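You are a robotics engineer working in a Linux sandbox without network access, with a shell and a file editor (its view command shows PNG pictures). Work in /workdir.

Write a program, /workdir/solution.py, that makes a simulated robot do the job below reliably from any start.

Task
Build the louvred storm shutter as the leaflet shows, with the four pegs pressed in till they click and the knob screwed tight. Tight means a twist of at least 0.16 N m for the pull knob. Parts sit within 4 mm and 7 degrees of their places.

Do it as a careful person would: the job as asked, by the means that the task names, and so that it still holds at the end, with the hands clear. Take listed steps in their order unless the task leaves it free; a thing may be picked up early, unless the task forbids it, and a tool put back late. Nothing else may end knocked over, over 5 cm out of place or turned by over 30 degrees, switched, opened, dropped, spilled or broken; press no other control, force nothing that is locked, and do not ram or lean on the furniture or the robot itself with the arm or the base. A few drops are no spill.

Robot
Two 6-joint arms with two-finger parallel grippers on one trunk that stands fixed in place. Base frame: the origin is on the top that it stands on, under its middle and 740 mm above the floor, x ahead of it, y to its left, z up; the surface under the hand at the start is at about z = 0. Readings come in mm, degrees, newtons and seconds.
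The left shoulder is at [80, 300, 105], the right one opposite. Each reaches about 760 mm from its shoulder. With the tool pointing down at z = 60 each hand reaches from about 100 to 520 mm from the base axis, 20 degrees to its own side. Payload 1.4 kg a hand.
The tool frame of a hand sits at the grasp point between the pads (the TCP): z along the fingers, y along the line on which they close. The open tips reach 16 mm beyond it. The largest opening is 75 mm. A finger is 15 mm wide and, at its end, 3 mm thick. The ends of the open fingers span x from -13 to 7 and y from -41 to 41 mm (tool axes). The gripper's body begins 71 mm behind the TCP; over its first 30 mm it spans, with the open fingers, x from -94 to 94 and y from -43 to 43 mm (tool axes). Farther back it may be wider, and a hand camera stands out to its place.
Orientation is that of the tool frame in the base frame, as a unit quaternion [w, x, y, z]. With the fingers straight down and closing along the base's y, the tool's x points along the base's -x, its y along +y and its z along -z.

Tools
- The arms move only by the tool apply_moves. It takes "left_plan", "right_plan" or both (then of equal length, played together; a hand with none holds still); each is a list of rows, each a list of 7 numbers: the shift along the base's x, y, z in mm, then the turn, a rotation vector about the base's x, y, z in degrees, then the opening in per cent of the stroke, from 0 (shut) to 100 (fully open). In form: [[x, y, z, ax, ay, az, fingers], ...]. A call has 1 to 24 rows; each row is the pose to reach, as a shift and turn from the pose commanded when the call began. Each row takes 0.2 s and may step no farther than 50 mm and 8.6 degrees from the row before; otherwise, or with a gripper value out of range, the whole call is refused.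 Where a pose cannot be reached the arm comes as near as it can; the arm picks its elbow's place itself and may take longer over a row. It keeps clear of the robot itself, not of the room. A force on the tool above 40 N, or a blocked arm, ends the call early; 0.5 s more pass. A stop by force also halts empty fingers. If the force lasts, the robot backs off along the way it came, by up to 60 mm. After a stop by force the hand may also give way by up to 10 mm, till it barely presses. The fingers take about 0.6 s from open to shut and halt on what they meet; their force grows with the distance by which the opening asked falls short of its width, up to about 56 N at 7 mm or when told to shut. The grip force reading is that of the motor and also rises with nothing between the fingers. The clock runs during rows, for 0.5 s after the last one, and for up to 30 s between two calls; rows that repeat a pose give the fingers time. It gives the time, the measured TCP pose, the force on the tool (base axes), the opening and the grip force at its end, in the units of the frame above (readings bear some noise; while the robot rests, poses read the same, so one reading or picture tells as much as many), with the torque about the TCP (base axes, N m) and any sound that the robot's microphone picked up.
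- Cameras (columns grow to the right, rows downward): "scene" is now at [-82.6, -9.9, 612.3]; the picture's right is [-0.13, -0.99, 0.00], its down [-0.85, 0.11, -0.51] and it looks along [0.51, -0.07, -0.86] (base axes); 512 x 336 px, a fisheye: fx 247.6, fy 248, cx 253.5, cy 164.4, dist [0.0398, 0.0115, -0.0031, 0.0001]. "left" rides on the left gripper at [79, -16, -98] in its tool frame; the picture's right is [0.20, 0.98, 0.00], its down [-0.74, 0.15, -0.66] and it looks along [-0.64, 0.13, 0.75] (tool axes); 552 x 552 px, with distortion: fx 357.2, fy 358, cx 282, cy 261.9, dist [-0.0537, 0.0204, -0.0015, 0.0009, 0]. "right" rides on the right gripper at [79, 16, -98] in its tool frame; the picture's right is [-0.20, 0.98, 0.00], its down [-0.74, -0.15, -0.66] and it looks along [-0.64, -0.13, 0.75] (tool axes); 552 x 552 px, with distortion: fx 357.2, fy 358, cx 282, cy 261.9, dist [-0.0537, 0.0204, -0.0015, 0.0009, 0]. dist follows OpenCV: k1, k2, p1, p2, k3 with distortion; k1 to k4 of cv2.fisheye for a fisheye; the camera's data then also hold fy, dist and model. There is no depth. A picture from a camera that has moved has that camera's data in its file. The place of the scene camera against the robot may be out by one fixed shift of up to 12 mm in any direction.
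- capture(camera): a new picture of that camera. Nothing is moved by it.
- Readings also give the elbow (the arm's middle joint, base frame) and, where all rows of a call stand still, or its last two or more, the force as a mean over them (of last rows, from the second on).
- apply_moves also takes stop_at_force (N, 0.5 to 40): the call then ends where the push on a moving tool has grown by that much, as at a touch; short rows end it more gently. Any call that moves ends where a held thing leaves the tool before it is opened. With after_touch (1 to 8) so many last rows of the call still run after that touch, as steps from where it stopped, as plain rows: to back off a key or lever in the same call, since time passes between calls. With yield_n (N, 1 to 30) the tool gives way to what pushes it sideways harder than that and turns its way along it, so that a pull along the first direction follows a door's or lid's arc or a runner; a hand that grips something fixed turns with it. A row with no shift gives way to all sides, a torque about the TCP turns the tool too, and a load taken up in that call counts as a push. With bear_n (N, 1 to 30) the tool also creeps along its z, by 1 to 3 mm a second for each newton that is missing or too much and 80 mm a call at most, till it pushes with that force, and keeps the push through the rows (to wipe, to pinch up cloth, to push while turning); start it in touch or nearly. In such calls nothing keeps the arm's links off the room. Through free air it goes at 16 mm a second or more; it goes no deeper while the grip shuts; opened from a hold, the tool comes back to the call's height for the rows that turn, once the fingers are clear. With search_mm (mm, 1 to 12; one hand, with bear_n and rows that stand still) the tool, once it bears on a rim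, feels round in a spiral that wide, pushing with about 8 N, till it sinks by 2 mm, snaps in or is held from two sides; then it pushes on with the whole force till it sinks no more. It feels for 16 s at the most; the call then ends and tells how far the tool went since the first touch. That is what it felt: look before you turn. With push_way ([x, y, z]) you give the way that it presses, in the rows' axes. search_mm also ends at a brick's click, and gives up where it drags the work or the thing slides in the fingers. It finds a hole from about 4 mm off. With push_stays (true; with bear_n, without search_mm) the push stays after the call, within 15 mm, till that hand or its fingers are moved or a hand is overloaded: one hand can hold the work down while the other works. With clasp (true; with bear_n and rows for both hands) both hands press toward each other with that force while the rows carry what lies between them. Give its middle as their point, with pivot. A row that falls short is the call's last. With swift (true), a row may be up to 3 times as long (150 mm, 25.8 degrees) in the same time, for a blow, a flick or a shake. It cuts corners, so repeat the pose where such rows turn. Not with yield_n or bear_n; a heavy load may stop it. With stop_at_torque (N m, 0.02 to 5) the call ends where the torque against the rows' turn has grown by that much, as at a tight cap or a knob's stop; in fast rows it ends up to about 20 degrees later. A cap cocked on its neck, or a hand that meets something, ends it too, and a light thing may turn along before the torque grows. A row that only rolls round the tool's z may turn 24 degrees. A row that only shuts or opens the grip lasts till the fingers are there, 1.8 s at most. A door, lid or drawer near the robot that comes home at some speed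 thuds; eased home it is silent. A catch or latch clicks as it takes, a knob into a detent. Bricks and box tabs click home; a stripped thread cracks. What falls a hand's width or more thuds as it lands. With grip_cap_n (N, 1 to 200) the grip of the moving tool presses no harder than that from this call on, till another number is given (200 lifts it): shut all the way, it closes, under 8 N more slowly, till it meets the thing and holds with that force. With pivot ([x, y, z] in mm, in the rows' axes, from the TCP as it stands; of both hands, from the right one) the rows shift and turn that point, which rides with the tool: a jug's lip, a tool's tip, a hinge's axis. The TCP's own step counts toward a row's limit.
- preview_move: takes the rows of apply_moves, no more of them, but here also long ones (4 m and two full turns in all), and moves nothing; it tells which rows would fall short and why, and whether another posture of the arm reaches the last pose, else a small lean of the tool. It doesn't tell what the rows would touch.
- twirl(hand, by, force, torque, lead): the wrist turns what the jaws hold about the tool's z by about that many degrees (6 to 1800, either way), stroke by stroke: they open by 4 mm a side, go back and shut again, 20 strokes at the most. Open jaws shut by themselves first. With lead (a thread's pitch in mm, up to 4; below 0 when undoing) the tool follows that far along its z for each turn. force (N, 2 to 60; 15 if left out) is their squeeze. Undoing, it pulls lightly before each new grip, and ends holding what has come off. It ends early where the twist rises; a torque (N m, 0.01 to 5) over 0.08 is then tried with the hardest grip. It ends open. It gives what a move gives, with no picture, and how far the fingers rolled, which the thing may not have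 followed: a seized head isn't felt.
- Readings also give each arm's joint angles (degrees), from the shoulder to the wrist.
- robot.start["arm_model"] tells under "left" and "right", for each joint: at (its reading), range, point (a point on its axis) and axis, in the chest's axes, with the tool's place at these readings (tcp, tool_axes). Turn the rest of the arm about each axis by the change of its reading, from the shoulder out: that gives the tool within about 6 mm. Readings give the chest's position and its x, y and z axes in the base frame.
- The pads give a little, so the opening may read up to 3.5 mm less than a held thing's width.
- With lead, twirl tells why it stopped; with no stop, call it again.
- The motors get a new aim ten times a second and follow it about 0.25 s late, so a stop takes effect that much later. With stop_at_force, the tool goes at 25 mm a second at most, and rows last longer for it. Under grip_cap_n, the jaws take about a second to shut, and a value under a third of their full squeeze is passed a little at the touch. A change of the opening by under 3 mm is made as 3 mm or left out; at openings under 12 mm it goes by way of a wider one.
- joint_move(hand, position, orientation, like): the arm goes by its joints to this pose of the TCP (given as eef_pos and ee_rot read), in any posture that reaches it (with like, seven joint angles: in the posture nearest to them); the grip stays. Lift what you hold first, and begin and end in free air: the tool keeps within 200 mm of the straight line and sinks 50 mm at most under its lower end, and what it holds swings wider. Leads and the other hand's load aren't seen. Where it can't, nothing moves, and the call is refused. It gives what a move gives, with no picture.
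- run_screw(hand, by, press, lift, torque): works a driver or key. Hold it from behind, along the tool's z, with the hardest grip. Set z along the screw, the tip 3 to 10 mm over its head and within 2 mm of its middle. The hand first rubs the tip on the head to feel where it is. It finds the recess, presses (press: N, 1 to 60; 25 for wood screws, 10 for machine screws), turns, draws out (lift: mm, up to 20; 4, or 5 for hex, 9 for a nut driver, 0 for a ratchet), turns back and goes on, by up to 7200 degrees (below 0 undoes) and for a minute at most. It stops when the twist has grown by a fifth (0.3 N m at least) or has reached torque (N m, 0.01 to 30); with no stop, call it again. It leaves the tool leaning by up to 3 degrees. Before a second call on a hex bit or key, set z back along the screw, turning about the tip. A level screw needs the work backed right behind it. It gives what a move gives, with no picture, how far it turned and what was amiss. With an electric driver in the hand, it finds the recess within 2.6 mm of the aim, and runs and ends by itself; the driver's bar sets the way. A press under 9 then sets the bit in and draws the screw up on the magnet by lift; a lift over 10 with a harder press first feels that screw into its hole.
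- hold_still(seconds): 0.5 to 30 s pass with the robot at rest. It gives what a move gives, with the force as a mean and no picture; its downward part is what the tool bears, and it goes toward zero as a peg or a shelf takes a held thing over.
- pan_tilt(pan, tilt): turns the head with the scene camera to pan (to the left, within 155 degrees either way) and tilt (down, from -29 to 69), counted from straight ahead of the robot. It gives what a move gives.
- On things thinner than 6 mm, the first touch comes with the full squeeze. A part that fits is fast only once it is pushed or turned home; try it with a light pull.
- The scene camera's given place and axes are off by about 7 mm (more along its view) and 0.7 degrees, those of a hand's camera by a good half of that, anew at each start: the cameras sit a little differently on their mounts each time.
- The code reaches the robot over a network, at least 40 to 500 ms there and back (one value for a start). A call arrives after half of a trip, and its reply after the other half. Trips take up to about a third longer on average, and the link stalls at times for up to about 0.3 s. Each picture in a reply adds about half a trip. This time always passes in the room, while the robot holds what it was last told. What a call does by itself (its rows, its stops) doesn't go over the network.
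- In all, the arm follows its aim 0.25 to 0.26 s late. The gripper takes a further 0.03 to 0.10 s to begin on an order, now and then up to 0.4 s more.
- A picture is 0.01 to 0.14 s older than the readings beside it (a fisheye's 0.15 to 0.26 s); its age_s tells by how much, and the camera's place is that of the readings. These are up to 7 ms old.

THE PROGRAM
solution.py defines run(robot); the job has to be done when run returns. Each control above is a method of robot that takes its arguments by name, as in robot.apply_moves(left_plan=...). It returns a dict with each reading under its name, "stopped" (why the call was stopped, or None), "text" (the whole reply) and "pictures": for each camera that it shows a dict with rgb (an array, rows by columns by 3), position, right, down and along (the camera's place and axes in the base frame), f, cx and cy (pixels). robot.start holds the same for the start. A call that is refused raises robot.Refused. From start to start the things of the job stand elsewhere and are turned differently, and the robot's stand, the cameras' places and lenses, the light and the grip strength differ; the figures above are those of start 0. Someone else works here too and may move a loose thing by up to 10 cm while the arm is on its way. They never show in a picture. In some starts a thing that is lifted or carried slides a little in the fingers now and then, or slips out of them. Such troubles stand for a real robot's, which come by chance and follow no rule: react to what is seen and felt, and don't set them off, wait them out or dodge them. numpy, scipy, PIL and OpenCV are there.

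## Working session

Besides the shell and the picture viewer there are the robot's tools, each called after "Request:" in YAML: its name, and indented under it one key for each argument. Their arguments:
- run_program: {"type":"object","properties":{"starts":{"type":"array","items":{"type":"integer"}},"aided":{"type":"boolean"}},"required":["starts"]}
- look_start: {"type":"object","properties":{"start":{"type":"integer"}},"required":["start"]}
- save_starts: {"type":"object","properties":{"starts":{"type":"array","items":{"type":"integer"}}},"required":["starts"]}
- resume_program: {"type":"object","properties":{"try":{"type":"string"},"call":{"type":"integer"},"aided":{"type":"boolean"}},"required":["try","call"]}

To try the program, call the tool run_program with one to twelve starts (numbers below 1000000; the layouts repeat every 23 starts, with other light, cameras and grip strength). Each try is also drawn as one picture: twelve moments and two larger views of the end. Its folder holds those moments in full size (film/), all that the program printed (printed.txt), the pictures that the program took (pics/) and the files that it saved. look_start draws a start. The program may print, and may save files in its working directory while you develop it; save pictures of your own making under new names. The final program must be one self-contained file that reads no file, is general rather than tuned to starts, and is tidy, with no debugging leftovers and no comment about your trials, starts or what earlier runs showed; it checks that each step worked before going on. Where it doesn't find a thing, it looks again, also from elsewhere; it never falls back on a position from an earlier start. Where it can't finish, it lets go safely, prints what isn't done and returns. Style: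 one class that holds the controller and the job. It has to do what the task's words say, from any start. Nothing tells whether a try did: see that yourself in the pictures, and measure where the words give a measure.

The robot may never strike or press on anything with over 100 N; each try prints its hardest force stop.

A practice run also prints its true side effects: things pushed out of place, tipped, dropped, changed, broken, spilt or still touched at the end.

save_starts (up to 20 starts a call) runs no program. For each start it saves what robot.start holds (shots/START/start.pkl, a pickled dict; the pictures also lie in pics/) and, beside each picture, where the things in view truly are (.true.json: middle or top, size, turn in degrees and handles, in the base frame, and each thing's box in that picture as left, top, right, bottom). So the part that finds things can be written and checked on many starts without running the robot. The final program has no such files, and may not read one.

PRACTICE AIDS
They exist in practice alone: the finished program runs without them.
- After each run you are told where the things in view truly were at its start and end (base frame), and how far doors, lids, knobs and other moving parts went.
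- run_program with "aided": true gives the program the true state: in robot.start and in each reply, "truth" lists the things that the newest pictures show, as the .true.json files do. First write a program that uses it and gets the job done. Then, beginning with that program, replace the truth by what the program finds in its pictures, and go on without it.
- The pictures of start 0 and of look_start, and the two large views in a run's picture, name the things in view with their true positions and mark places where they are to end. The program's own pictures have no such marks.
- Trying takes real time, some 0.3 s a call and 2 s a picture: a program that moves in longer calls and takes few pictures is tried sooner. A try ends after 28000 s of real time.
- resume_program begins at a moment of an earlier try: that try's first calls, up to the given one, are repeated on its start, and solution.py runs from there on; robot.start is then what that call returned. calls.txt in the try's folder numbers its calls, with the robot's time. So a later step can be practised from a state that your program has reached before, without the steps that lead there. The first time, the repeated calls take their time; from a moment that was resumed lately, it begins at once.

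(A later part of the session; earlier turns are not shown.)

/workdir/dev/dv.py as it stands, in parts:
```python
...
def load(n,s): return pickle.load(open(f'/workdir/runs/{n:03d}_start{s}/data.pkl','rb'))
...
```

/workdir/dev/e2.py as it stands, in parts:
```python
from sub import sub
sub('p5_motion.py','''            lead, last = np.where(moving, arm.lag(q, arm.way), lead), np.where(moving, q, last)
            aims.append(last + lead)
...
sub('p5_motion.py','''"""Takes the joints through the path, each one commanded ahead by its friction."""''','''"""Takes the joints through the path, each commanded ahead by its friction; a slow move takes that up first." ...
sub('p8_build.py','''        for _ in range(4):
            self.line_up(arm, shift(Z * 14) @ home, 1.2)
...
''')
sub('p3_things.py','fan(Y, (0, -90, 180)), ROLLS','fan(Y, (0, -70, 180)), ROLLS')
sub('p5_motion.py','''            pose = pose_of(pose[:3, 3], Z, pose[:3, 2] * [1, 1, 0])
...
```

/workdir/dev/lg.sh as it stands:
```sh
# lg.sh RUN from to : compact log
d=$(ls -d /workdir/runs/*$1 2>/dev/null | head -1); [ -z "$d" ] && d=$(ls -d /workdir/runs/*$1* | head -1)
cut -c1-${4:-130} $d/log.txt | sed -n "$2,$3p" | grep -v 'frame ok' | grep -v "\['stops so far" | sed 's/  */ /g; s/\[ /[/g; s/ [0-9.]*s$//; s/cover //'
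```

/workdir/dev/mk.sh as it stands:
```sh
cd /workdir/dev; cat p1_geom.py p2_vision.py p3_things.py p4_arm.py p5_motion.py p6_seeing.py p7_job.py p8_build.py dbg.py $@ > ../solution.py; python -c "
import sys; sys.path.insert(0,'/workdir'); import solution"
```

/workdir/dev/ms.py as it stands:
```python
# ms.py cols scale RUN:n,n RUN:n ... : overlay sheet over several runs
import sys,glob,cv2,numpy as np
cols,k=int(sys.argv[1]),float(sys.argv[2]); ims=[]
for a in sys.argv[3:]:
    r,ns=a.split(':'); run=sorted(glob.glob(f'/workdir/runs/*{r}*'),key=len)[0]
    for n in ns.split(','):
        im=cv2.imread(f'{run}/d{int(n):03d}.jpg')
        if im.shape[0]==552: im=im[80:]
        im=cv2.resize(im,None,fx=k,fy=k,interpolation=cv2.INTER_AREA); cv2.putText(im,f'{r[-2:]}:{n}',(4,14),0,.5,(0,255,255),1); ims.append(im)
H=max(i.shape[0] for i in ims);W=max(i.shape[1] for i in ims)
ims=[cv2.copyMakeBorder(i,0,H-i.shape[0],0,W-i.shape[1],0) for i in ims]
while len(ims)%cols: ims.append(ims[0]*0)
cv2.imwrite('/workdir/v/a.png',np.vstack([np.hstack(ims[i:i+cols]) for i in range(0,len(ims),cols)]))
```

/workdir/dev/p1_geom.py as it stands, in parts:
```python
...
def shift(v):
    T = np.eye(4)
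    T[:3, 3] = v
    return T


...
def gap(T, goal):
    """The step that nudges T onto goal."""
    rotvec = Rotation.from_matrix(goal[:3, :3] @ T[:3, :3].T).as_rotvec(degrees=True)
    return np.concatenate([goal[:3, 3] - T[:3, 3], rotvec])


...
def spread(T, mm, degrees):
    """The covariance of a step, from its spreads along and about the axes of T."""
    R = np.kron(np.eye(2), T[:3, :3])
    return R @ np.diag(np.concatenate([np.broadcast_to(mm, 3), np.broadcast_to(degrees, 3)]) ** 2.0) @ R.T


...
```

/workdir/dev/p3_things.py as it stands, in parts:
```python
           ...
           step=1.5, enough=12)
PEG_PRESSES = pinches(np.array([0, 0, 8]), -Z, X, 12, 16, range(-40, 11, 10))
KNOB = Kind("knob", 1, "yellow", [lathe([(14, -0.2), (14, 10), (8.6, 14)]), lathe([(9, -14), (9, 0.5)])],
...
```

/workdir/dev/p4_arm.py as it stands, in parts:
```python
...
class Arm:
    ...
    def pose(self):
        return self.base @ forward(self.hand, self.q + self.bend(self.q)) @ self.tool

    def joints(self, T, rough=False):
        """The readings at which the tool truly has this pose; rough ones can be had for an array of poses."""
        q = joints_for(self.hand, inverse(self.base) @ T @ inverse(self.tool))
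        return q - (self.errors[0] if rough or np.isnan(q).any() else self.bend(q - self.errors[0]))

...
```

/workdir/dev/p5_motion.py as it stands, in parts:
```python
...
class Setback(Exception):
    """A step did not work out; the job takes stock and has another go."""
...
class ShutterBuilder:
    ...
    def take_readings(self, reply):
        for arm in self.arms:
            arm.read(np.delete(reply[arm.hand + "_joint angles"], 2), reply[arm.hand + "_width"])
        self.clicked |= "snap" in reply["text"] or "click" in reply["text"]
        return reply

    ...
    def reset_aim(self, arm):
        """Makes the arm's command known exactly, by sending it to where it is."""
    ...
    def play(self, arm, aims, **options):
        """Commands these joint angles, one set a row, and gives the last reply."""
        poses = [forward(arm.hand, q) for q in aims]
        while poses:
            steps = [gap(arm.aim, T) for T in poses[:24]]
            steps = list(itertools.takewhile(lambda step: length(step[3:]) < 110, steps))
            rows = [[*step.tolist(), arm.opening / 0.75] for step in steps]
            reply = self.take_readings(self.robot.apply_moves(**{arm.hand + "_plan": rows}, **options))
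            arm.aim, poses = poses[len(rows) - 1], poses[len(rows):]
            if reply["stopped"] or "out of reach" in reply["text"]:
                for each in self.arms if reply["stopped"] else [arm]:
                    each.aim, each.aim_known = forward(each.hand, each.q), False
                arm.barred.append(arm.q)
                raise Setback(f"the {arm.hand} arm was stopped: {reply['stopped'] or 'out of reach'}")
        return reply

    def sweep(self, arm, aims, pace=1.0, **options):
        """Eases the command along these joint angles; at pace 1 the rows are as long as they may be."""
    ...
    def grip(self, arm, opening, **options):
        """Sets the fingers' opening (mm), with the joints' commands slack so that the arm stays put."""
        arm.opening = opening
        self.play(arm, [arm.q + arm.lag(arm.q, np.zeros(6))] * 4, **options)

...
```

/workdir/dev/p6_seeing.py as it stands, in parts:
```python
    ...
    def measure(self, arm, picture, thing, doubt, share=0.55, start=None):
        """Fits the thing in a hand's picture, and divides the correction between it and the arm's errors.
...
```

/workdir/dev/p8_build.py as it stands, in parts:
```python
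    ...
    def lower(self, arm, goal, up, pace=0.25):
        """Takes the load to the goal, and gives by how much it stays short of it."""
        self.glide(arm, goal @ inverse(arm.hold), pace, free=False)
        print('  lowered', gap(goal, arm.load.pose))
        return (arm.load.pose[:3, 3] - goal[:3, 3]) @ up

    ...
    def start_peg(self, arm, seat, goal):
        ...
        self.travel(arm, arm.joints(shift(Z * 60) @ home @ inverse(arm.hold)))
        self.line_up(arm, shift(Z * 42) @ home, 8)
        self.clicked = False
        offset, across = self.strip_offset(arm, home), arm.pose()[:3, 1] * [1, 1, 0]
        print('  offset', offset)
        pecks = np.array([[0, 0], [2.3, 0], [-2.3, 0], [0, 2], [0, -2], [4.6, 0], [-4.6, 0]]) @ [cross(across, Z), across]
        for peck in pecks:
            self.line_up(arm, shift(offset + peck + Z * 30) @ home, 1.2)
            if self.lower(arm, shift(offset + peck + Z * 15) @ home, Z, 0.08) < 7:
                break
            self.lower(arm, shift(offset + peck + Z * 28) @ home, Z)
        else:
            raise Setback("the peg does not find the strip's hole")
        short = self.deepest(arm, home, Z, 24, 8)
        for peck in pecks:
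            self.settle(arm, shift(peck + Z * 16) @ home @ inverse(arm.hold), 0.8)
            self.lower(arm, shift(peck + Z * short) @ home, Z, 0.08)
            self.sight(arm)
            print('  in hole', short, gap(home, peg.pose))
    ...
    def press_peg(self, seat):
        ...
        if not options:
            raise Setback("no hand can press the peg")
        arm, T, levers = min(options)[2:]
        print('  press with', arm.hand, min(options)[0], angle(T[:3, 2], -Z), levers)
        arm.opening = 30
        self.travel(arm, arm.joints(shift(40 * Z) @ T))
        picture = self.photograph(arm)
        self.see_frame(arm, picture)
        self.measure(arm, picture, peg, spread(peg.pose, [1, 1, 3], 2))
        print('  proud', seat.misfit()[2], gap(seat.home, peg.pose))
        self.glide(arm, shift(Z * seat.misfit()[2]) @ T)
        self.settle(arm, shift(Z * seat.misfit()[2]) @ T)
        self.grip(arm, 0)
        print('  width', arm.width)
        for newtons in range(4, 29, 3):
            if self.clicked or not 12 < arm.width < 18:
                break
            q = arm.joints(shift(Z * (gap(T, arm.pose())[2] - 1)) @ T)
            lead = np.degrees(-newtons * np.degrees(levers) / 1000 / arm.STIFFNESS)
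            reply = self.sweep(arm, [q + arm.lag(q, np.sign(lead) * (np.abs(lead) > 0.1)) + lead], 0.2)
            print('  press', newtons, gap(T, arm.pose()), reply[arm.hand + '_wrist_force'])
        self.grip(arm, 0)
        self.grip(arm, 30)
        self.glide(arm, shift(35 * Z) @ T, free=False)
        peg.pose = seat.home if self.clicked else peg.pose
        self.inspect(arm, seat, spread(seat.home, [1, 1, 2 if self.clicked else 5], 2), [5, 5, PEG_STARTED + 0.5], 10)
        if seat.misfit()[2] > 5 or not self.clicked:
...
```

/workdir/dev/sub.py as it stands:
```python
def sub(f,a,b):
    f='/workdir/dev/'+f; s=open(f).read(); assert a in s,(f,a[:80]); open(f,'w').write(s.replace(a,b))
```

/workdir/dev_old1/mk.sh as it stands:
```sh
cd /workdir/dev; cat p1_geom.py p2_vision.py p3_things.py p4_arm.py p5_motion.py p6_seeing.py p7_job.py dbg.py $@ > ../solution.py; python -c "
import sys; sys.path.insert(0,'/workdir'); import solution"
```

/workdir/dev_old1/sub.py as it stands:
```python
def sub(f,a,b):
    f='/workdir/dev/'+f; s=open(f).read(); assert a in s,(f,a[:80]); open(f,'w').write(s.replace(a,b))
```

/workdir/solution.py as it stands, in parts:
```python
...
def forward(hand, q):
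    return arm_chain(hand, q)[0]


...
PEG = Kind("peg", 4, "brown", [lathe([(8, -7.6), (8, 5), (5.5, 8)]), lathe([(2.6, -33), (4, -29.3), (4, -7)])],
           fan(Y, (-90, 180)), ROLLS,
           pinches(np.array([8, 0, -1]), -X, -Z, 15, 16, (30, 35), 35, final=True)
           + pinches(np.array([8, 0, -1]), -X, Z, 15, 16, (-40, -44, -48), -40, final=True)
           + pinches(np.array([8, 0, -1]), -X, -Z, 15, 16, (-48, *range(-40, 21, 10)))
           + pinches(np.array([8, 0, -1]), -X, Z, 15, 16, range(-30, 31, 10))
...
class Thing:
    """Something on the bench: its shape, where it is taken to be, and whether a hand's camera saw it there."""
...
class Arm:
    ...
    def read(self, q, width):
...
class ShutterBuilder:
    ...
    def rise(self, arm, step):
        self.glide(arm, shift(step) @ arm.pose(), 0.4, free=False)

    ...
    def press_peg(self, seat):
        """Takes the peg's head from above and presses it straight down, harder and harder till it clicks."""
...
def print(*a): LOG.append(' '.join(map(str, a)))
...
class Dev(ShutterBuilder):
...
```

```bash
cd /workdir/runs/037_start74; ls film pics | head -30; ls pics | wc -l; cat > /tmp/z.py <<'E'
import pickle,cv2,numpy as np
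S=pickle.load(open('store.pkl','rb'))
d={s['n']:s for s in S}
ims=[]
for n,(x,y) in ((181,(276,270)),(182,(270,290))):
    im=np.array(d[n]['data']['rgb'])[::-1,::-1,::-1]
    im=im[y+80-130:y+80+70,x-100:x+100]
    ims.append(cv2.resize(np.clip(im*1.3,0,255).astype(np.uint8),None,fx=3.5,fy=3.5,interpolation=cv2.INTER_CUBIC))
cv2.imwrite('/workdir/v/a.png',np.hstack(ims))
E
python /tmp/z.py
```

```text
film:
00_0s.png
01_52s.png
02_94s.png
03_161s.png
04_232s.png
05_359s.png
06_498s.png
07_705s.png
08_823s.png
09_1022s.png
10_1192s.png
11_1454s.png

pics:
000_left.json
000_left.png
000_right.json
000_right.png
000_scene.json
000_scene.png
011_scene.json
011_scene.png
017_left.json
017_left.png
021_left.json
021_left.png
028_left.json
028_left.png
036_right.json
370
```

View /workdir/v/a.png

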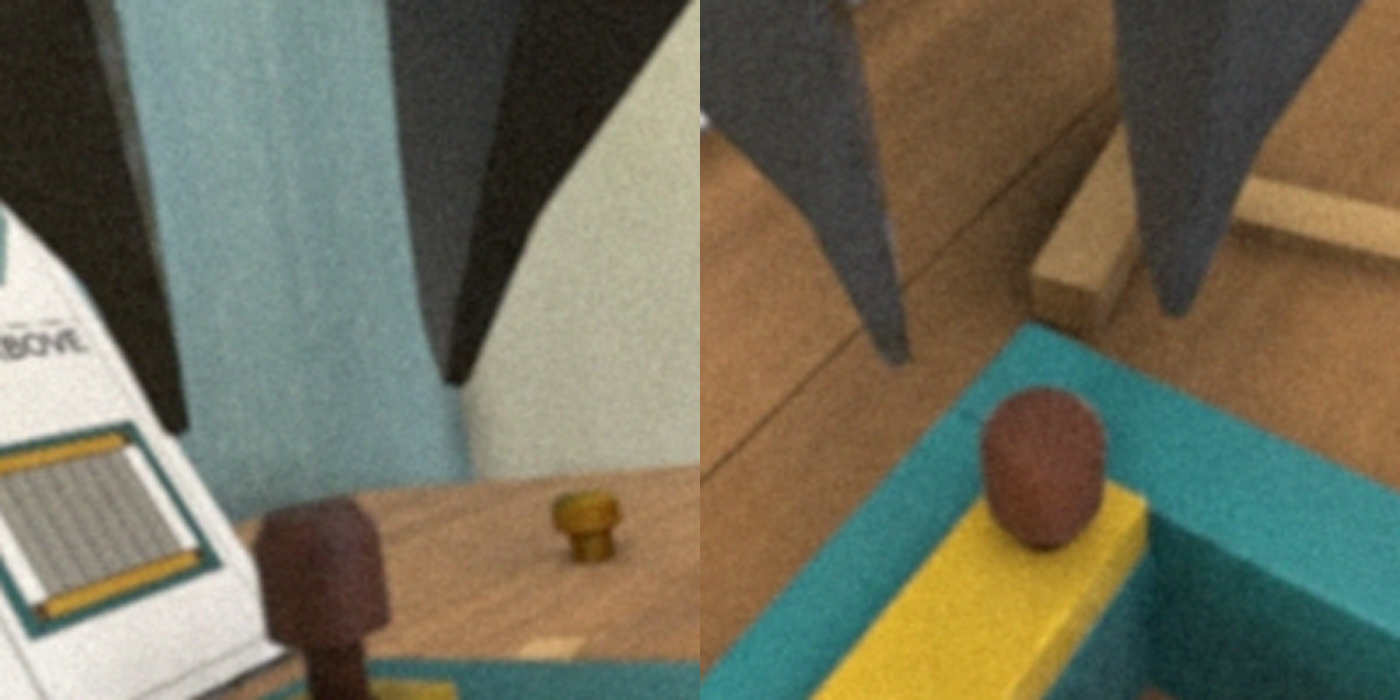

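```bash
cd /workdir/dev; cat > /tmp/e.py <<'E'
from sub import sub
sub('p5_motion.py','''            reply = self.take_readings(self.robot.apply_moves(**{arm.hand + "_plan": rows}, **options))
''','''            try:
                reply = self.take_readings(self.robot.apply_moves(**{arm.hand + "_plan": rows}, **options))
            except self.robot.Refused as refusal:
                self.reset_aim(arm)
                raise Setback(f"a move of the {arm.hand} arm was refused: {refusal}") from None
''')
sub('p8_build.py','''        self.grip(arm, 0)
        self.grip(arm, 30)
''','''        self.sweep(arm, [arm.q], 0.5)
        self.grip(arm, 30)
''')
sub('p8_build.py','''            if self.clicked or not 12 < arm.width < 18:
                break
            q = arm.joints(shift(Z * (gap(T, arm.pose())[2] - 1)) @ T)
''','''            height = gap(T, arm.pose())[2]
            if self.clicked or height < -7 or not 12 < arm.width < 18:
                break
            q = arm.joints(shift(Z * (height - 1)) @ T)
''')
sub('p8_build.py','''            if self.lower(arm, shift(offset + peck + Z * 15) @ home, Z, 0.08) < 7:
                break
''','''            stuck = self.lower(arm, shift(offset + peck + Z * 15) @ home, Z, 0.08)
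            if stuck < 4 or stuck < 8 and self.lower(arm, shift(offset + peck + Z * 12) @ home, Z, 0.08) < 6:
                break
''')
E
python /tmp/e.py; tail -5 ../runs/037_start74/calls.txt | cut -c1-150; ls ../runs/037_start74/ck_*peg*; cat ck.py; cat x16.py
```

```text
1035 1449.4 s apply_moves
1036 1450.6 s apply_moves
1037 1451.8 s apply_moves
1038 1453.1 s apply_moves
1039 1454.3 s apply_moves
../runs/037_start74/ck_471_peg1.bin
../runs/037_start74/ck_485_peg1.bin
../runs/037_start74/ck_596_peg2.bin
../runs/037_start74/ck_828_peg2.bin
../runs/037_start74/ck_935_peg2.bin
import sys,glob,base64
# ck.py RUN seatname -> ck_.py
f=sorted(glob.glob(f'/workdir/runs/*{sys.argv[1]}*/ck_*_{sys.argv[2]}.bin'),key=lambda f:int(f.split('ck_')[1].split('_')[0]))[int(sys.argv[3]) if len(sys.argv)>3 else 0]
n=int(f.split('ck_')[1].split('_')[0]); open('/workdir/dev/ck_.py','w').write(f'CK = {base64.b64encode(open(f,"rb").read())!r}\nCK_CALL = {n}\n'); print(f.split('/')[3],'call',n)
_lay = Dev.lay_out_seats
def _l(s):
    _lay(s)
    for x in s.seats: x.done = x.kind is not KNOB
Dev.lay_out_seats = _lTraceback (most recent call last):
  File "/tmp/e.py", line 1, in <module>
    from sub import sub
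ModuleNotFoundError: No module named 'sub'
```

```bash
cd /workdir/dev; cp /tmp/e.py e.py; python e.py; python ck.py 037_start74 peg2 2; cat > x17.py <<'E'

def _b(s):
    arm = s.arms[1]; seat = s.seats[10]
    for a in s.arms:
        if a.load: s.things.remove(a.load); a.load = None
    peg = Thing(PEG, seat.home.copy()); s.things.append(peg); seat.part = peg
    s.take_readings(s.robot.hold_still(seconds=0.5)); arm.opening = 0
    for a in s.arms: a.aim = forward(a.hand, a.q)
    arm.aim = forward('right', arm.q + np.array([-0.1, 7.2, 6.5, -3.3, 0.1, 0.8]))
    def tr():
        r = s.robot.capture(camera='right')
        for t in r.get('truth', []):
            if any(k in str(t) for k in ('peg', 'strip', 'slat')): print('T', str(t)[:230])
    tr()
    s.sweep(arm, [arm.q], 0.5); s.grip(arm, 30); s.rise(arm, 45 * Z)
    tr()
    s.clicked = False
    try: s.press_peg(seat)
    except Setback as e: print('SETBACK', e)
    tr()
Dev.build = _b
E
sh mk.sh ck_.py x17.py; python -c "import ast;ast.parse(open('../solution.py').read())"
```

```text
037_start74 call 935
```

Request:
resume_program:
  try: "037_start74"
  call: 1039
  aided: true

```text
start 74: the program ran to its end; ended at 1488 s after 27 calls; force stops 0; side effects: none; picture: runs/038_start74/film.png
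truly, at the start (base frame, mm): louvre slat middle [273.0, 200.0, 29.0], turned -113.0 degrees; louvre slat middle [261.0, 171.0, 29.0], turned -113.0 degrees; louvre slat middle [249.0, 143.0, 29.0], turned -113.0 degrees; louvre slat middle [237.0, 114.0, 29.0], turned -113.0 degrees; louvre slat middle [225.0, 86.0, 29.0], turned -113.0 degrees; louvre slat middle [212.0, 57.0, 29.0], turned -113.0 degrees; louvre slat middle [200.0, 29.0, 29.0], turned -113.0 degrees; cover strip middle [339.0, -494.0, 20.0], turned -173.0 degrees; cover strip middle [376.0, -564.0, 20.0], turned 11.0 degrees; shutter peg middle [42.0, -477.0, 8.0], turned -128.0 degrees; shutter peg middle [54.0, -586.0, 8.0], turned -74.0 degrees; shutter frame middle [313.0, -260.0, 30.0], turned -90.0 degrees; leaflet middle [654.0, -377.0, 133.0], turned -84.0 degrees; slat holder middle [237.0, 114.0, 11.0], turned -113.0 degrees; bead rest middle [371.0, -537.0, 7.0], turned -79.0 degrees; paint tin middle [738.0, 290.0, 53.0], turned -80.0 degrees
truly, at the end (base frame, mm): louvre slat middle [315.0, -363.0, 23.0], turned -90.0 degrees; louvre slat middle [314.0, -329.0, 23.0], turned -90.0 degrees; louvre slat middle [313.0, -295.0, 23.0], turned -90.0 degrees; louvre slat middle [314.0, -261.0, 23.0], turned -90.0 degrees; louvre slat middle [314.0, -227.0, 23.0], turned -90.0 degrees; louvre slat middle [314.0, -193.0, 23.0], turned 90.0 degrees; louvre slat middle [313.0, -159.0, 23.0], turned 90.0 degrees; cover strip middle [403.0, -260.0, 48.0], turned -90.0 degrees; cover strip middle [228.0, -261.0, 48.0], turned 90.0 degrees; shutter peg middle [402.0, -396.0, 49.0], turned -122.0 degrees; shutter peg middle [251.0, -757.0, 8.0], turned -162.0 degrees; shutter frame middle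 [314.0, -261.0, 30.0], turned -90.0 degrees; bead rest middle [371.0, -537.0, 7.0], turned -79.0 degrees; leaflet middle [654.0, -377.0, 133.0], turned -84.0 degrees; peg block middle [293.0, -645.0, 11.0], turned -90.0 degrees
, 70.0]}
T {'name': 'shutter peg', 'centre': [403.0, -125.0, 48.0], 'size': [16.0, 16.0, 41.0], 'yaw': -102.0, 'tilt': 0, 'foot_top_z': [28.0, 69.0]}
T {'name': 'peg block', 'centre': [293.0, -645.0, 11.0], 'size': [50.0, 190.0, 22.0], 'yaw': -90.0, 'tilt': 0, 'foot_top_z': [0.0, 22.0]}
END t 1487.7
```

```bash
cd /workdir/runs/038_start74; grep -v "louvre" log.txt | cut -c1-170
```

```text
T {'name': 'cover strip', 'centre': [403.0, -260.0, 48.0], 'size': [294.0, 20.0, 12.0], 'yaw': -90.0, 'tilt': 0, 'foot_top_z': [42.0, 54.0]}
T {'name': 'cover strip', 'centre': [228.0, -261.0, 48.0], 'size': [294.0, 20.0, 12.0], 'yaw': 90.0, 'tilt': 0, 'foot_top_z': [42.0, 54.0]}
T {'name': 'shutter peg', 'centre': [383.0, -742.0, 8.0], 'size': [16.0, 16.0, 41.0], 'yaw': 171.0, 'tilt': 90, 'foot_top_z': [0.0, 16.0]}
T {'name': 'shutter peg', 'centre': [402.0, -396.0, 50.0], 'size': [16.0, 16.0, 41.0], 'yaw': -122.0, 'tilt': 5, 'foot_top_z': [29.0, 72.0]}
T {'name': 'shutter peg', 'centre': [403.0, -125.0, 48.0], 'size': [16.0, 16.0, 41.0], 'yaw': -102.0, 'tilt': 0, 'foot_top_z': [28.0, 69.0]}
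T {'name': 'peg block', 'centre': [293.0, -645.0, 11.0], 'size': [50.0, 190.0, 22.0], 'yaw': -90.0, 'tilt': 0, 'foot_top_z': [0.0, 22.0]}
T {'name': 'cover strip', 'centre': [403.0, -260.0, 48.0], 'size': [294.0, 20.0, 12.0], 'yaw': -90.0, 'tilt': 0, 'foot_top_z': [42.0, 54.0]}
T {'name': 'cover strip', 'centre': [228.0, -261.0, 48.0], 'size': [294.0, 20.0, 12.0], 'yaw': 90.0, 'tilt': 0, 'foot_top_z': [42.0, 54.0]}
T {'name': 'shutter peg', 'centre': [383.0, -742.0, 8.0], 'size': [16.0, 16.0, 41.0], 'yaw': 171.0, 'tilt': 90, 'foot_top_z': [0.0, 16.0]}
T {'name': 'shutter peg', 'centre': [402.0, -396.0, 50.0], 'size': [16.0, 16.0, 41.0], 'yaw': -122.0, 'tilt': 4, 'foot_top_z': [29.0, 71.0]}
T {'name': 'shutter peg', 'centre': [251.0, -757.0, 8.0], 'size': [16.0, 16.0, 41.0], 'yaw': -162.0, 'tilt': 90, 'foot_top_z': [-2.0, 18.0]}
T {'name': 'shutter peg', 'centre': [403.0, -125.0, 48.0], 'size': [16.0, 16.0, 41.0], 'yaw': -102.0, 'tilt': 0, 'foot_top_z': [28.0, 69.0]}
  press with right 2.684183611146188 9.999999999999975 [ 0.   -5.84 -4.23  0.13 -0.02 -0.03]
   #168 r frame ok n137 0.94/0.9 x1 d [ 0.4 -0.6  0.1 -0.1 -0.1  0. ] 0.1s
   #168 r peg NO n11 0.61/0.8 x5 d [-0.4 -0.1 -1.1  0.1 -0.2  0. ] 0.2s
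  proud 0.0 [0. 0. 0. 0. 0. 0.]
  width 14.2
  press 4 [ 0.29  0.34 -0.79  0.11  0.08 -0.07] [0.1, 0.6, 8.3]
  press 7 [ 0.45  0.94 -0.79  0.11  0.08  0.03] [-0.2, 1.0, 11.7]
   TEXT 1477.0 ['heard: snap']
  press 10 [ 0.69  0.94 -2.52  0.09 -0.03 -0.06] [0.0, 0.2, 15.2]
   #169 r frame ok n135 0.93/0.9 x1 d [ 0.5 -0.2  0.1 -0.1 -0.1  0. ] 0.1s
   #169 r peg NO n11 0.85/0.8 x3 d [-0.7  0.2 -1.9  0.  -0.2  0. ] 0.1s
   #170 r frame ok n125 0.80/0.8 x1 d [ 0.8 -0.4  0.2 -0.1 -0.2  0.1] 0.1s
   #170 r peg ok n13 0.81/1.0 x1 d [-1.4  1.3 -0.8 -0.  -0.1 -0.1] 0.1s
  seated [-1.37  1.33 -0.79 -0.03 -0.07 -0.  ]
T {'name': 'cover strip', 'centre': [403.0, -260.0, 48.0], 'size': [294.0, 20.0, 12.0], 'yaw': -90.0, 'tilt': 0, 'foot_top_z': [42.0, 54.0]}
T {'name': 'cover strip', 'centre': [228.0, -261.0, 48.0], 'size': [294.0, 20.0, 12.0], 'yaw': 90.0, 'tilt': 0, 'foot_top_z': [42.0, 54.0]}
T {'name': 'shutter peg', 'centre': [402.0, -396.0, 49.0], 'size': [16.0, 16.0, 41.0], 'yaw': -122.0, 'tilt': 4, 'foot_top_z': [28.0, 70.0]}
T {'name': 'shutter peg', 'centre': [403.0, -125.0, 48.0], 'size': [16.0, 16.0, 41.0], 'yaw': -102.0, 'tilt': 0, 'foot_top_z': [28.0, 69.0]}
T {'name': 'peg block', 'centre': [293.0, -645.0, 11.0], 'size': [50.0, 190.0, 22.0], 'yaw': -90.0, 'tilt': 0, 'foot_top_z': [0.0, 22.0]}
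END t 1487.7
```

```bash
cd /workdir/dev; cat > e.py <<'E'
from sub import sub
sub('p3_things.py','np.array([0, 0, 8]), -Z, X, 12, 16','np.array([0, 0, 8]), -Z, X, 11, 16')
sub('p8_build.py','self.measure(arm, picture, peg, spread(peg.pose, [1, 1, 3], 2))','self.measure(arm, picture, peg, spread(peg.pose, 1, 2))')
E
python e.py; sh lg.sh 037_start61 262 520 140
```

```text
 look_at [221. -483. 7.] strip
 forget strip [221. -483. 7.]
 #94 r strip ok n209 0.93/0.9 x1 d [-7.9 -1.7 10.6 -0.6 -0.9 0.2]
 look_at [146. -440. 17.] strip
 balks l [1] [79. 37. 49. 54. 78. 106.]
 balks l [0 1] [79. 37. 49. 54. 78. 106.]
 balks l [0 1] [79. 37. 49. 54. 78. 106.]
 balks l [1 1] [79. 37. 49. 54. 78. 106.]
 balks l [0 1] [79. 37. 49. 54. 78. 106.]
 balks l [0 1 1] [79. 37. 49. 54. 78. 106.]
 route l t840 [79. 37. 49. 54. 78. 106.] None
 balks l [1] [79. 37. 49. 54. 78. 106.]
 balks l [0 1] [79. 37. 49. 54. 78. 106.]
 balks l [0 1] [79. 37. 49. 54. 78. 106.]
 balks l [1 1] [79. 37. 49. 54. 78. 106.]
 balks l [0 1 1] [79. 37. 49. 54. 78. 106.]
 balks l [0 1] [79. 37. 49. 54. 78. 106.]
 route l t840 [79. 37. 49. 54. 78. 106.] None
 balks l [1] [79. 37. 49. 54. 78. 106.]
 balks l [0 1] [79. 37. 49. 54. 78. 106.]
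 balks l [0 1] [79. 37. 49. 54. 78. 106.]
 balks l [1 1] [79. 37. 49. 54. 78. 106.]
 balks l [0 1] [79. 37. 49. 54. 78. 106.]
 balks l [0 1] [79. 37. 49. 54. 78. 106.]
 route l t840 [79. 37. 49. 54. 78. 106.] None
SETBACK the left arm finds no free way
strip 2 t840 call512
 look_at [146. -440. 17.] strip
 forget strip [146. -440. 17.]
 #95 l strip ok n141 0.65/0.4 x13 d [0.4 5.3 -7.4 -3.3 -0.5 -0.3]
 look_at [166. -482. 7.] strip
 forget strip [166. -482. 7.]
 #96 r peg block ok n158 0.64/0.5 x3 d [0.3 -0.6 0.7 0.1 -0.1 0.1]
 #96 r strip ok n161 0.84/0.6 x1 d [-5.1 2.4 7.5 -1.1 -0.8 -1.4]
 look_at [155. -438. 20.] strip
 forget strip [155. -438. 20.]
 #97 l peg block ok n157 0.69/0.7 x2 d [0.9 0.1 -1. -0.1 0. 0.1]
 #97 l strip ok n204 0.94/0.8 x1 d [4.4 8. -4. -2.5 0.5 0.4]
 balks r [1 1 1 1 1 1] [24. -38. 142. 75. 89. -64.]
 balks r [1 1 1 1 1 1] [37. -31. 142. 75. 97. -52.]
 balks r [0 0 1 0 0 1] [9. -40. 142. 77. 79. -80.]
 balks r [1 1 1 1 1 1] [46. -22. 141. 75. 102. -42.]
 balks r [0 0 0 0 0 0 1] [-51. -4. 144. 58. 113. -44.]
 balks r [0 0 0 0 0 0 1] [-81. -27. 153. 48. 75. 101.]
 balks r [0 0 0 0 0 0 1] [-96. -20. 156. 44. 59. 84.]
 balks r [0 0 0 0 0 0 1] [-100. -27. 148. 60. 60. -100.]
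 balks r [0 0 1 0 0 0 1] [-75. -53. 158. 52. 80. -74.]
 balks r [0 0 0 0 0 0 1] [-72. -21. 151. 53. 109. -69.]
 balks r [1 1 1 1 1 1] [24. -38. 142. 75. 89. -64.]
 balks r [1 1 1 1 1 1] [37. -31. 142. 75. 97. -52.]
 balks r [0 0 1 0 0 1] [9. -40. 142. 77. 79. -80.]
 balks r [1 1 1 1 1 1] [46. -22. 141. 75. 102. -42.]
 balks r [0 0 0 0 0 0 1] [-51. -4. 144. 58. 113. -44.]
 balks r [0 0 0 0 0 0 1] [-100. -27. 148. 60. 60. -100.]
 balks r [0 0 0 0 0 0 1] [-81. -27. 153. 48. 75. 101.]
 balks r [0 0 0 0 0 0 1] [-96. -20. 156. 44. 59. 84.]
 balks r [0 0 1 0 0 0 1] [-75. -53. 158. 52. 80. -74.]
 balks r [0 0 0 0 0 0 1] [-72. -21. 151. 53. 109. -69.]
 plan @[139. -456.]>R2>L1>@[173. -211.] t934
 #98 r strip NO n35 0.14/0.5 x14 d [6.2 3.6 -0.3 0. -0.1 -0.4]
SETBACK the strip is not where it was
strip 2 t980 call587
 look_at [139. -456. 10.] strip
 forget strip [139. -456. 10.]
 #99 l peg block ok n155 0.67/0.7 x2 d [-0.9 0.4 0.3 -0. -0. 0. ]
 #99 l strip ok n136 0.58/0.3 x13 d [2.4 7.2 -8. -3.8 -1.6 -0.6]
 look_at [168. -483. 7.] strip
 forget strip [168. -483. 7.]
 #100 r peg block ok n148 0.70/0.8 x3 d [0.4 0.2 -1. 0.3 -0.1 -0.1]
 #100 r strip ok n143 0.87/0.3 x9 d [0.1 5.2 -0.2 -1.4 1. 3.4]
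 look_at [236. -438. 13.] strip
 forget strip [236. -438. 13.]
 #101 r peg block ok n133 0.65/0.6 x3 d [-0.6 -0.4 1.1 -0.3 0.2 -0.1]
 #101 r strip ok n200 0.68/0.8 x7 d [-0.1 3. 6. -1.7 1.4 2.1]
 look_at [160. -444. 12.] strip
 forget strip [160. -444. 12.]
 #102 l peg block ok n144 0.58/0.5 x2 d [0.6 0.4 -0.1 0.2 -0. 0.1]
 look_at [160. -444. 10.] None
 #103 l peg block ok n158 0.67/0.7 x3 d [0.1 -0.3 0. -0.1 -0. -0.1]
 #103 l strip ok n104 0.77/0.0 x25 d [-0.2 -2.5 -1.3 1.2 -1.6 -1.1]
 balks r [0 0 1 0 0 0 1] [-64. -35. 143. 72. 88. -50.]
 balks r [0 0 0 0 0 0 1] [-75. -42. 147. 66. 71. -60.]
 balks r [0 0 1 1 0 0 1] [-37. -44. 149. 63. 100. -27.]
 balks r [0 0 1 0 0 0 1] [-64. -35. 143. 72. 88. -50.]
 balks r [1 1 1 1 1 1] [25. -37. 142. 75. 89. -64.]
 balks r [1 1 1 1 1 1] [37. -31. 142. 75. 96. -52.]
 balks r [0 0 0 0 0 0 1] [-75. -42. 147. 66. 71. -60.]
 balks r [0 1 1 1 1 1] [9. -40. 142. 77. 79. -80.]
 balks r [0 0 1 1 0 0 1] [-37. -44. 149. 63. 100. -27.]
 balks r [1 1 1 1 1 1] [46. -22. 141. 75. 102. -42.]
 plan @[160. -422.]>R10>L2>@[173. -211.] t1094
 #104 r strip NO n6 0.05/0.1 x15 d [-3.7 1.1 0.3 -0. 0.1 0. ]
SETBACK the strip is not where it was
strip 2 t1132 call638
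 look_at [160. -422. 29.] strip
 forget strip [160. -422. 29.]
 #105 l peg block ok n156 0.69/0.7 x2 d [0.5 0.3 -0.2 -0.1 0. 0.1]
 #105 l strip ok n198 0.89/0.6 x1 d [-2.7 -7.9 -12.2 -1.7 -1.5 -0.2]
 balks r [0 0 0 0 0 0 1] [-76. -27. 148. 57. 90. -74.]
 balks r [1 1 1 1 1 1] [25. -37. 142. 75. 89. -64.]
 balks r [0 0 0 0 0 0 1] [-65. -21. 147. 56. 99. -63.]
 balks r [1 1 1 1 1 1] [37. -31. 142. 75. 96. -52.]
 balks r [0 0 0 0 0 0 1] [-88. -29. 147. 59. 80. -86.]
 balks r [0 0 0 0 0 1] [9. -40. 142. 77. 79. -80.]
 balks r [0 0 0 0 0 0 1] [-57. -13. 146. 57. 107. -53.]
 balks r [1 1 1 1 1 1] [46. -22. 141. 75. 102. -42.]
 balks r [0 0 0 0 0 0 1] [-51. -3. 143. 58. 113. -44.]
 balks r [0 0 0 0 0 0 1] [-101. -27. 146. 62. 70. -100.]
 balks r [0 0 0 0 0 0 1] [-80. -26. 152. 48. 75. 102.]
 balks r [0 0 0 0 0 0 1] [-80. -29. 148. 55. 75. -77.]
 balks r [0 0 0 0 0 0 1] [-95. -20. 156. 44. 59. 86.]
 balks r [0 0 0 0 0 0 1] [-99. -26. 148. 60. 60. -98.]
 balks r [0 0 0 0 0 0 1] [-94. -28. 149. 56. 90. -91.]
 balks r [0 0 1 0 0 0 1] [-74. -52. 158. 52. 80. -72.]
 balks r [0 0 0 0 0 0 1] [-71. -19. 151. 53. 109. -68.]
 balks r [0 0 0 0 0 0 1] [-76. -27. 148. 57. 90. -74.]
 balks r [1 1 1 1 1 1] [25. -37. 142. 75. 89. -64.]
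 balks r [0 0 0 0 0 0 1] [-65. -21. 147. 56. 99. -63.]
 balks r [1 1 1 1 1 1] [37. -31. 142. 75. 96. -52.]
 balks r [0 0 0 0 0 0 1] [-88. -29. 147. 59. 80. -86.]
 balks r [0 0 0 0 0 1] [9. -40. 142. 77. 79. -80.]
 balks r [0 0 0 0 0 0 1] [-57. -13. 146. 57. 107. -53.]
 balks r [1 1 1 1 1 1] [46. -22. 141. 75. 102. -42.]
 balks r [0 0 0 0 0 0 1] [-51. -3. 143. 58. 113. -44.]
 balks r [0 0 0 0 0 0 1] [-101. -27. 146. 62. 70. -100.]
 balks r [0 0 0 0 0 0 1] [-80. -29. 148. 55. 75. -77.]
 balks r [0 0 0 0 0 0 1] [-99. -26. 148. 60. 60. -98.]
 balks r [0 0 0 0 0 0 1] [-94. -28. 149. 56. 90. -91.]
 balks r [0 0 1 0 0 0 1] [-74. -52. 158. 52. 80. -72.]
 balks r [0 0 0 0 0 0 1] [-80. -26. 152. 48. 75. 102.]
 balks r [0 0 0 0 0 0 1] [-95. -20. 156. 44. 59. 86.]
 balks r [0 0 0 0 0 0 1] [-71. -19. 151. 53. 109. -68.]
 plan @[140. -456.]>R29>@[382. 164.]>L2>@[173. -211.] t1146
 #106 r strip NO n13 0.08/0.2 x14 d [0.8 3.4 0.7 -0.1 0.1 -0.4]
SETBACK the strip is not where it was
strip 2 t1191 call700
 look_at [140. -456. 9.] strip
 forget strip [140. -456. 9.]
 #107 l peg block ok n159 0.67/0.7 x2 d [-0.9 -0.1 -0. -0. 0. -0.1]
 #107 l strip ok n172 0.72/0.6 x22 d [2.1 16.2 -4.4 -2.8 0.3 0.3]
 look_at [157. -460. 10.] strip
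 balks l [1] [78. 45. 37. 58. 78. 106.]
 balks l [0 1] [78. 45. 37. 58. 78. 106.]
 balks l [0 1] [78. 45. 37. 58. 78. 106.]
 balks l [0 1] [78. 45. 37. 58. 78. 106.]
 balks l [0 1] [78. 45. 37. 58. 78. 106.]
 balks l [0 1] [78. 45. 37. 58. 78. 106.]
 route l t1199 [78. 45. 37. 58. 78. 106.] None
 balks l [1] [78. 45. 37. 58. 78. 106.]
 balks l [0 1] [78. 45. 37. 58. 78. 106.]
 balks l [0 1] [78. 45. 37. 58. 78. 106.]
 balks l [0 1] [78. 45. 37. 58. 78. 106.]
 balks l [0 1] [78. 45. 37. 58. 78. 106.]
 balks l [0 1] [78. 45. 37. 58. 78. 106.]
 route l t1199 [78. 45. 37. 58. 78. 106.] None
 balks l [1] [78. 45. 37. 58. 78. 106.]
 balks l [0 1] [78. 45. 37. 58. 78. 106.]
 balks l [0 1] [78. 45. 37. 58. 78. 106.]
 balks l [0 1] [78. 45. 37. 58. 78. 106.]
 balks l [0 1] [78. 45. 37. 58. 78. 106.]
 balks l [0 1] [78. 45. 37. 58. 78. 106.]
 route l t1199 [78. 45. 37. 58. 78. 106.] None
SETBACK the left arm finds no free way
strip 2 t1199 call722
 look_at [157. -460. 10.] strip
 forget strip [157. -460. 10.]
 #108 l peg block ok n157 0.70/0.8 x2 d [0.9 -0.1 -0.1 0. -0. 0.1]
 #108 l strip ok n208 0.95/0.8 x1 d [3.9 8.3 -3.9 -3. 0.5 0.5]
 balks r [0 0 0 0 0 0 1] [-76. -29. 149. 57. 90. -75.]
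 balks r [1 1 1 1 1 1] [25. -37. 142. 75. 89. -64.]
 balks r [0 0 0 0 0 0 1] [-65. -23. 148. 56. 100. -63.]
 balks r [1 1 1 1 1 1] [37. -31. 142. 75. 96. -52.]
 balks r [0 0 0 0 0 0 1] [-89. -31. 148. 59. 80. -88.]
 balks r [0 1 1 1 1 1] [9. -40. 142. 77. 79. -80.]
 balks r [0 0 0 0 0 0 1] [-57. -15. 147. 56. 108. -53.]
 balks r [1 1 1 1 1 1] [46. -22. 141. 75. 102. -42.]
 balks r [0 0 0 0 0 0 1] [-50. -5. 145. 57. 114. -44.]
 balks r [0 0 0 0 0 0 1] [-81. -27. 153. 48. 75. 101.]
 balks r [0 0 0 0 0 0 1] [-80. -31. 149. 55. 75. -79.]
 balks r [0 0 0 0 0 0 1] [-96. -20. 156. 44. 59. 84.]
 balks r [0 0 0 0 0 0 1] [-100. -27. 149. 60. 59. -100.]
 balks r [0 0 0 0 0 0 1] [-95. -30. 150. 56. 89. -93.]
 balks r [0 0 1 0 0 0 1] [-75. -54. 159. 52. 80. -74.]
 balks r [0 0 0 0 0 0 1] [-71. -21. 152. 53. 109. -69.]
 balks r [0 0 0 0 0 0 1] [-76. -29. 149. 57. 90. -75.]
 balks r [1 1 1 1 1 1] [25. -37. 142. 75. 89. -64.]
 balks r [0 0 0 0 0 0 1] [-65. -23. 148. 56. 100. -63.]
 balks r [1 1 1 1 1 1] [37. -31. 142. 75. 96. -52.]
 balks r [0 0 0 0 0 0 1] [-89. -31. 148. 59. 80. -88.]
 balks r [0 1 1 1 1 1] [9. -40. 142. 77. 79. -80.]
 balks r [0 0 0 0 0 0 1] [-57. -15. 147. 56. 108. -53.]
 balks r [1 1 1 1 1 1] [46. -22. 141. 75. 102. -42.]
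 balks r [0 0 0 0 0 0 1] [-50. -5. 145. 57. 114. -44.]
 balks r [0 0 0 0 0 0 1] [-100. -27. 149. 60. 59. -100.]
 balks r [0 0 0 0 0 0 1] [-81. -27. 153. 48. 75. 101.]
 balks r [0 0 0 0 0 0 1] [-80. -31. 149. 55. 75. -79.]
 balks r [0 0 0 0 0 0 1] [-96. -20. 156. 44. 59. 84.]
 balks r [0 0 0 0 0 0 1] [-95. -30. 150. 56. 89. -93.]
 balks r [0 0 1 0 0 0 1] [-75. -54. 159. 52. 80. -74.]
 balks r [0 0 0 0 0 0 1] [-71. -21. 152. 53. 109. -69.]
 plan @[139. -456.]>R1>@[440. 170.]>L2>@[173. -211.] t1235
 #109 r strip NO n37 0.14/0.4 x14 d [5.1 3.7 0.6 -0.1 -0. -0.5]
SETBACK the strip is not where it was
strip 2 t1276 call782
 look_at [139. -456. 10.] strip
 forget strip [139. -456. 10.]
 #110 l peg block ok n155 0.67/0.7 x2 d [-0.9 0.1 0. -0. -0. 0. ]
 #110 l strip ok n118 0.59/0.2 x13 d [5.3 4.6 -7.5 -3.7 -1.5 -0.8]
 look_at [223. -486. 7.] strip
 forget strip [223. -486. 7.]
 #111 r strip ok n238 0.92/0.7 x1 d [-6.6 -1.1 8.4 -0.9 -0.3 0.2]
 look_at [147. -439. 14.] strip
 forget strip [147. -439. 14.]
 #112 l peg block ok n158 0.66/0.7 x2 d [-0. 0.3 0. 0. -0. 0.1]
 #112 l strip ok n145 0.72/0.3 x25 d [-1.7 13.3 -3.2 -2.6 -2.5 -1. ]
 look_at [210. -463. 9.] strip
 forget strip [210. -463. 9.]
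 #113 r peg block ok n110 0.63/0.6 x3 d [0.1 -0.5 1. -0.1 -0.1 -0.1]
 #113 r strip ok n312 1.00/0.9 x1 d [-4.7 3.5 -3.9 -2. -3.2 -1. ]
 balks r [0 0 0 0 0 0 1] [-75. -32. 149. 60. 88. -78.]
 balks r [0 0 0 0 0 1] [25. -37. 142. 75. 89. -64.]
 balks r [0 0 0 0 0 0 1] [-63. -27. 149. 59. 98. -65.]
 balks r [0 0 0 0 0 1] [37. -31. 142. 75. 96. -52.]
 balks r [0 0 0 0 0 0 1] [-89. -33. 148. 62. 78. -92.]
 balks r [0 0 0 0 0 1] [9. -40. 142. 77. 79. -80.]
 balks r [0 0 1 0 0 0 1] [-53. -19. 148. 59. 106. -54.]
 balks r [0 0 0 0 0 1] [46. -22. 141. 75. 102. -42.]
 balks r [0 0 1 0 0 0 1] [-46. -9. 146. 60. 112. -45.]
 balks r [0 0 0 0 0 0 1] [-79. -27. 157. 42. 58. 99.]
 balks r [0 0 0 0 0 0 1] [-103. -29. 146. 66. 68. -107.]
 balks r [0 0 0 0 0 0 1] [-60. -28. 148. 57. 89. -63.]
 balks r [0 0 1 0 0 0 1] [-80. -30. 153. 52. 73. 98.]
 balks r [0 0 0 0 0 0 1] [-80. -34. 149. 59. 73. -82.]
 balks r [0 0 1 1 0 0 1] [-96. -22. 156. 49. 58. 80.]
 balks r [0 0 0 0 0 0 1] [-95. -32. 150. 59. 87. -97.]
 balks r [0 0 0 0 0 0 1] [-75. -32. 149. 60. 88. -78.]
 balks r [0 0 0 0 0 1] [25. -37. 142. 75. 89. -64.]
 balks r [0 0 0 0 0 0 1] [-63. -27. 149. 59. 98. -65.]
 balks r [0 0 0 0 0 1] [37. -31. 142. 75. 96. -52.]
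 balks r [0 0 0 0 0 0 1] [-89. -33. 148. 62. 78. -92.]
 balks r [0 0 0 0 0 1] [9. -40. 142. 77. 79. -80.]
 balks r [0 0 1 0 0 0 1] [-53. -19. 148. 59. 106. -54.]
 balks r [0 0 0 0 0 1] [46. -22. 141. 75. 102. -42.]
```

```bash
cd /workdir/dev; sed -i "s/| grep -v 'frame ok'/| grep -v 'frame ok' | grep -v balks/" lg.sh; sh lg.sh 037_start61 520 545 120; python ms.py 4 0.7 037_start61:93,94,95,96,97,98,104,106,108,109,113,114
```

```text
 plan @[145. -440.]>R5>@[173. -211.] t1390
 #114 r strip ok n101 0.97/0.9 x1 d [-1. 0.8 0.5 0.1 -0.1 0.7]
 #115 r strip ok n109 0.84/0.9 x1 d [0. -0.2 0.3 -1. -0.1 -0. ]
 #116 r strip* ok n65 0.75/0.8 x7 d [0.2 -0.1 -0.6 0.4 -0.8 0.3]
 plan @[133. -436.]>Rh>@[173. -211.] t1415
 #117 r strip* ok n77 0.93/1.0 x1 d [0.2 0. 0.5 -0.2 0.2 -0.2]
 miss 22.4 [0.07 -0.98 -22.14 -0.04 -0.69 0.33]
 #118 r strip* ok n77 0.93/1.0 x1 d [0.1 0. 0.3 -0. 0. -0. ]
 miss 1.7 [-1.23 -1.05 -0.04 -0.06 0.2 0.05]
 lowered [0.38 0.81 -0.55 0.11 -0.33 -0.14]
 lowered [0.11 2.65 0.06 0.13 -0.26 -0.08]
 lowered [0.69 2.1 0.68 0.7 -0.19 -0.36]
 lowered [2.62 1.34 0.76 0.34 -0.69 -0.22]
 #119 r strip* ok n80 0.95/1.0 x1 d [0.1 0. 0.4 0.3 -0. -0.1]
```

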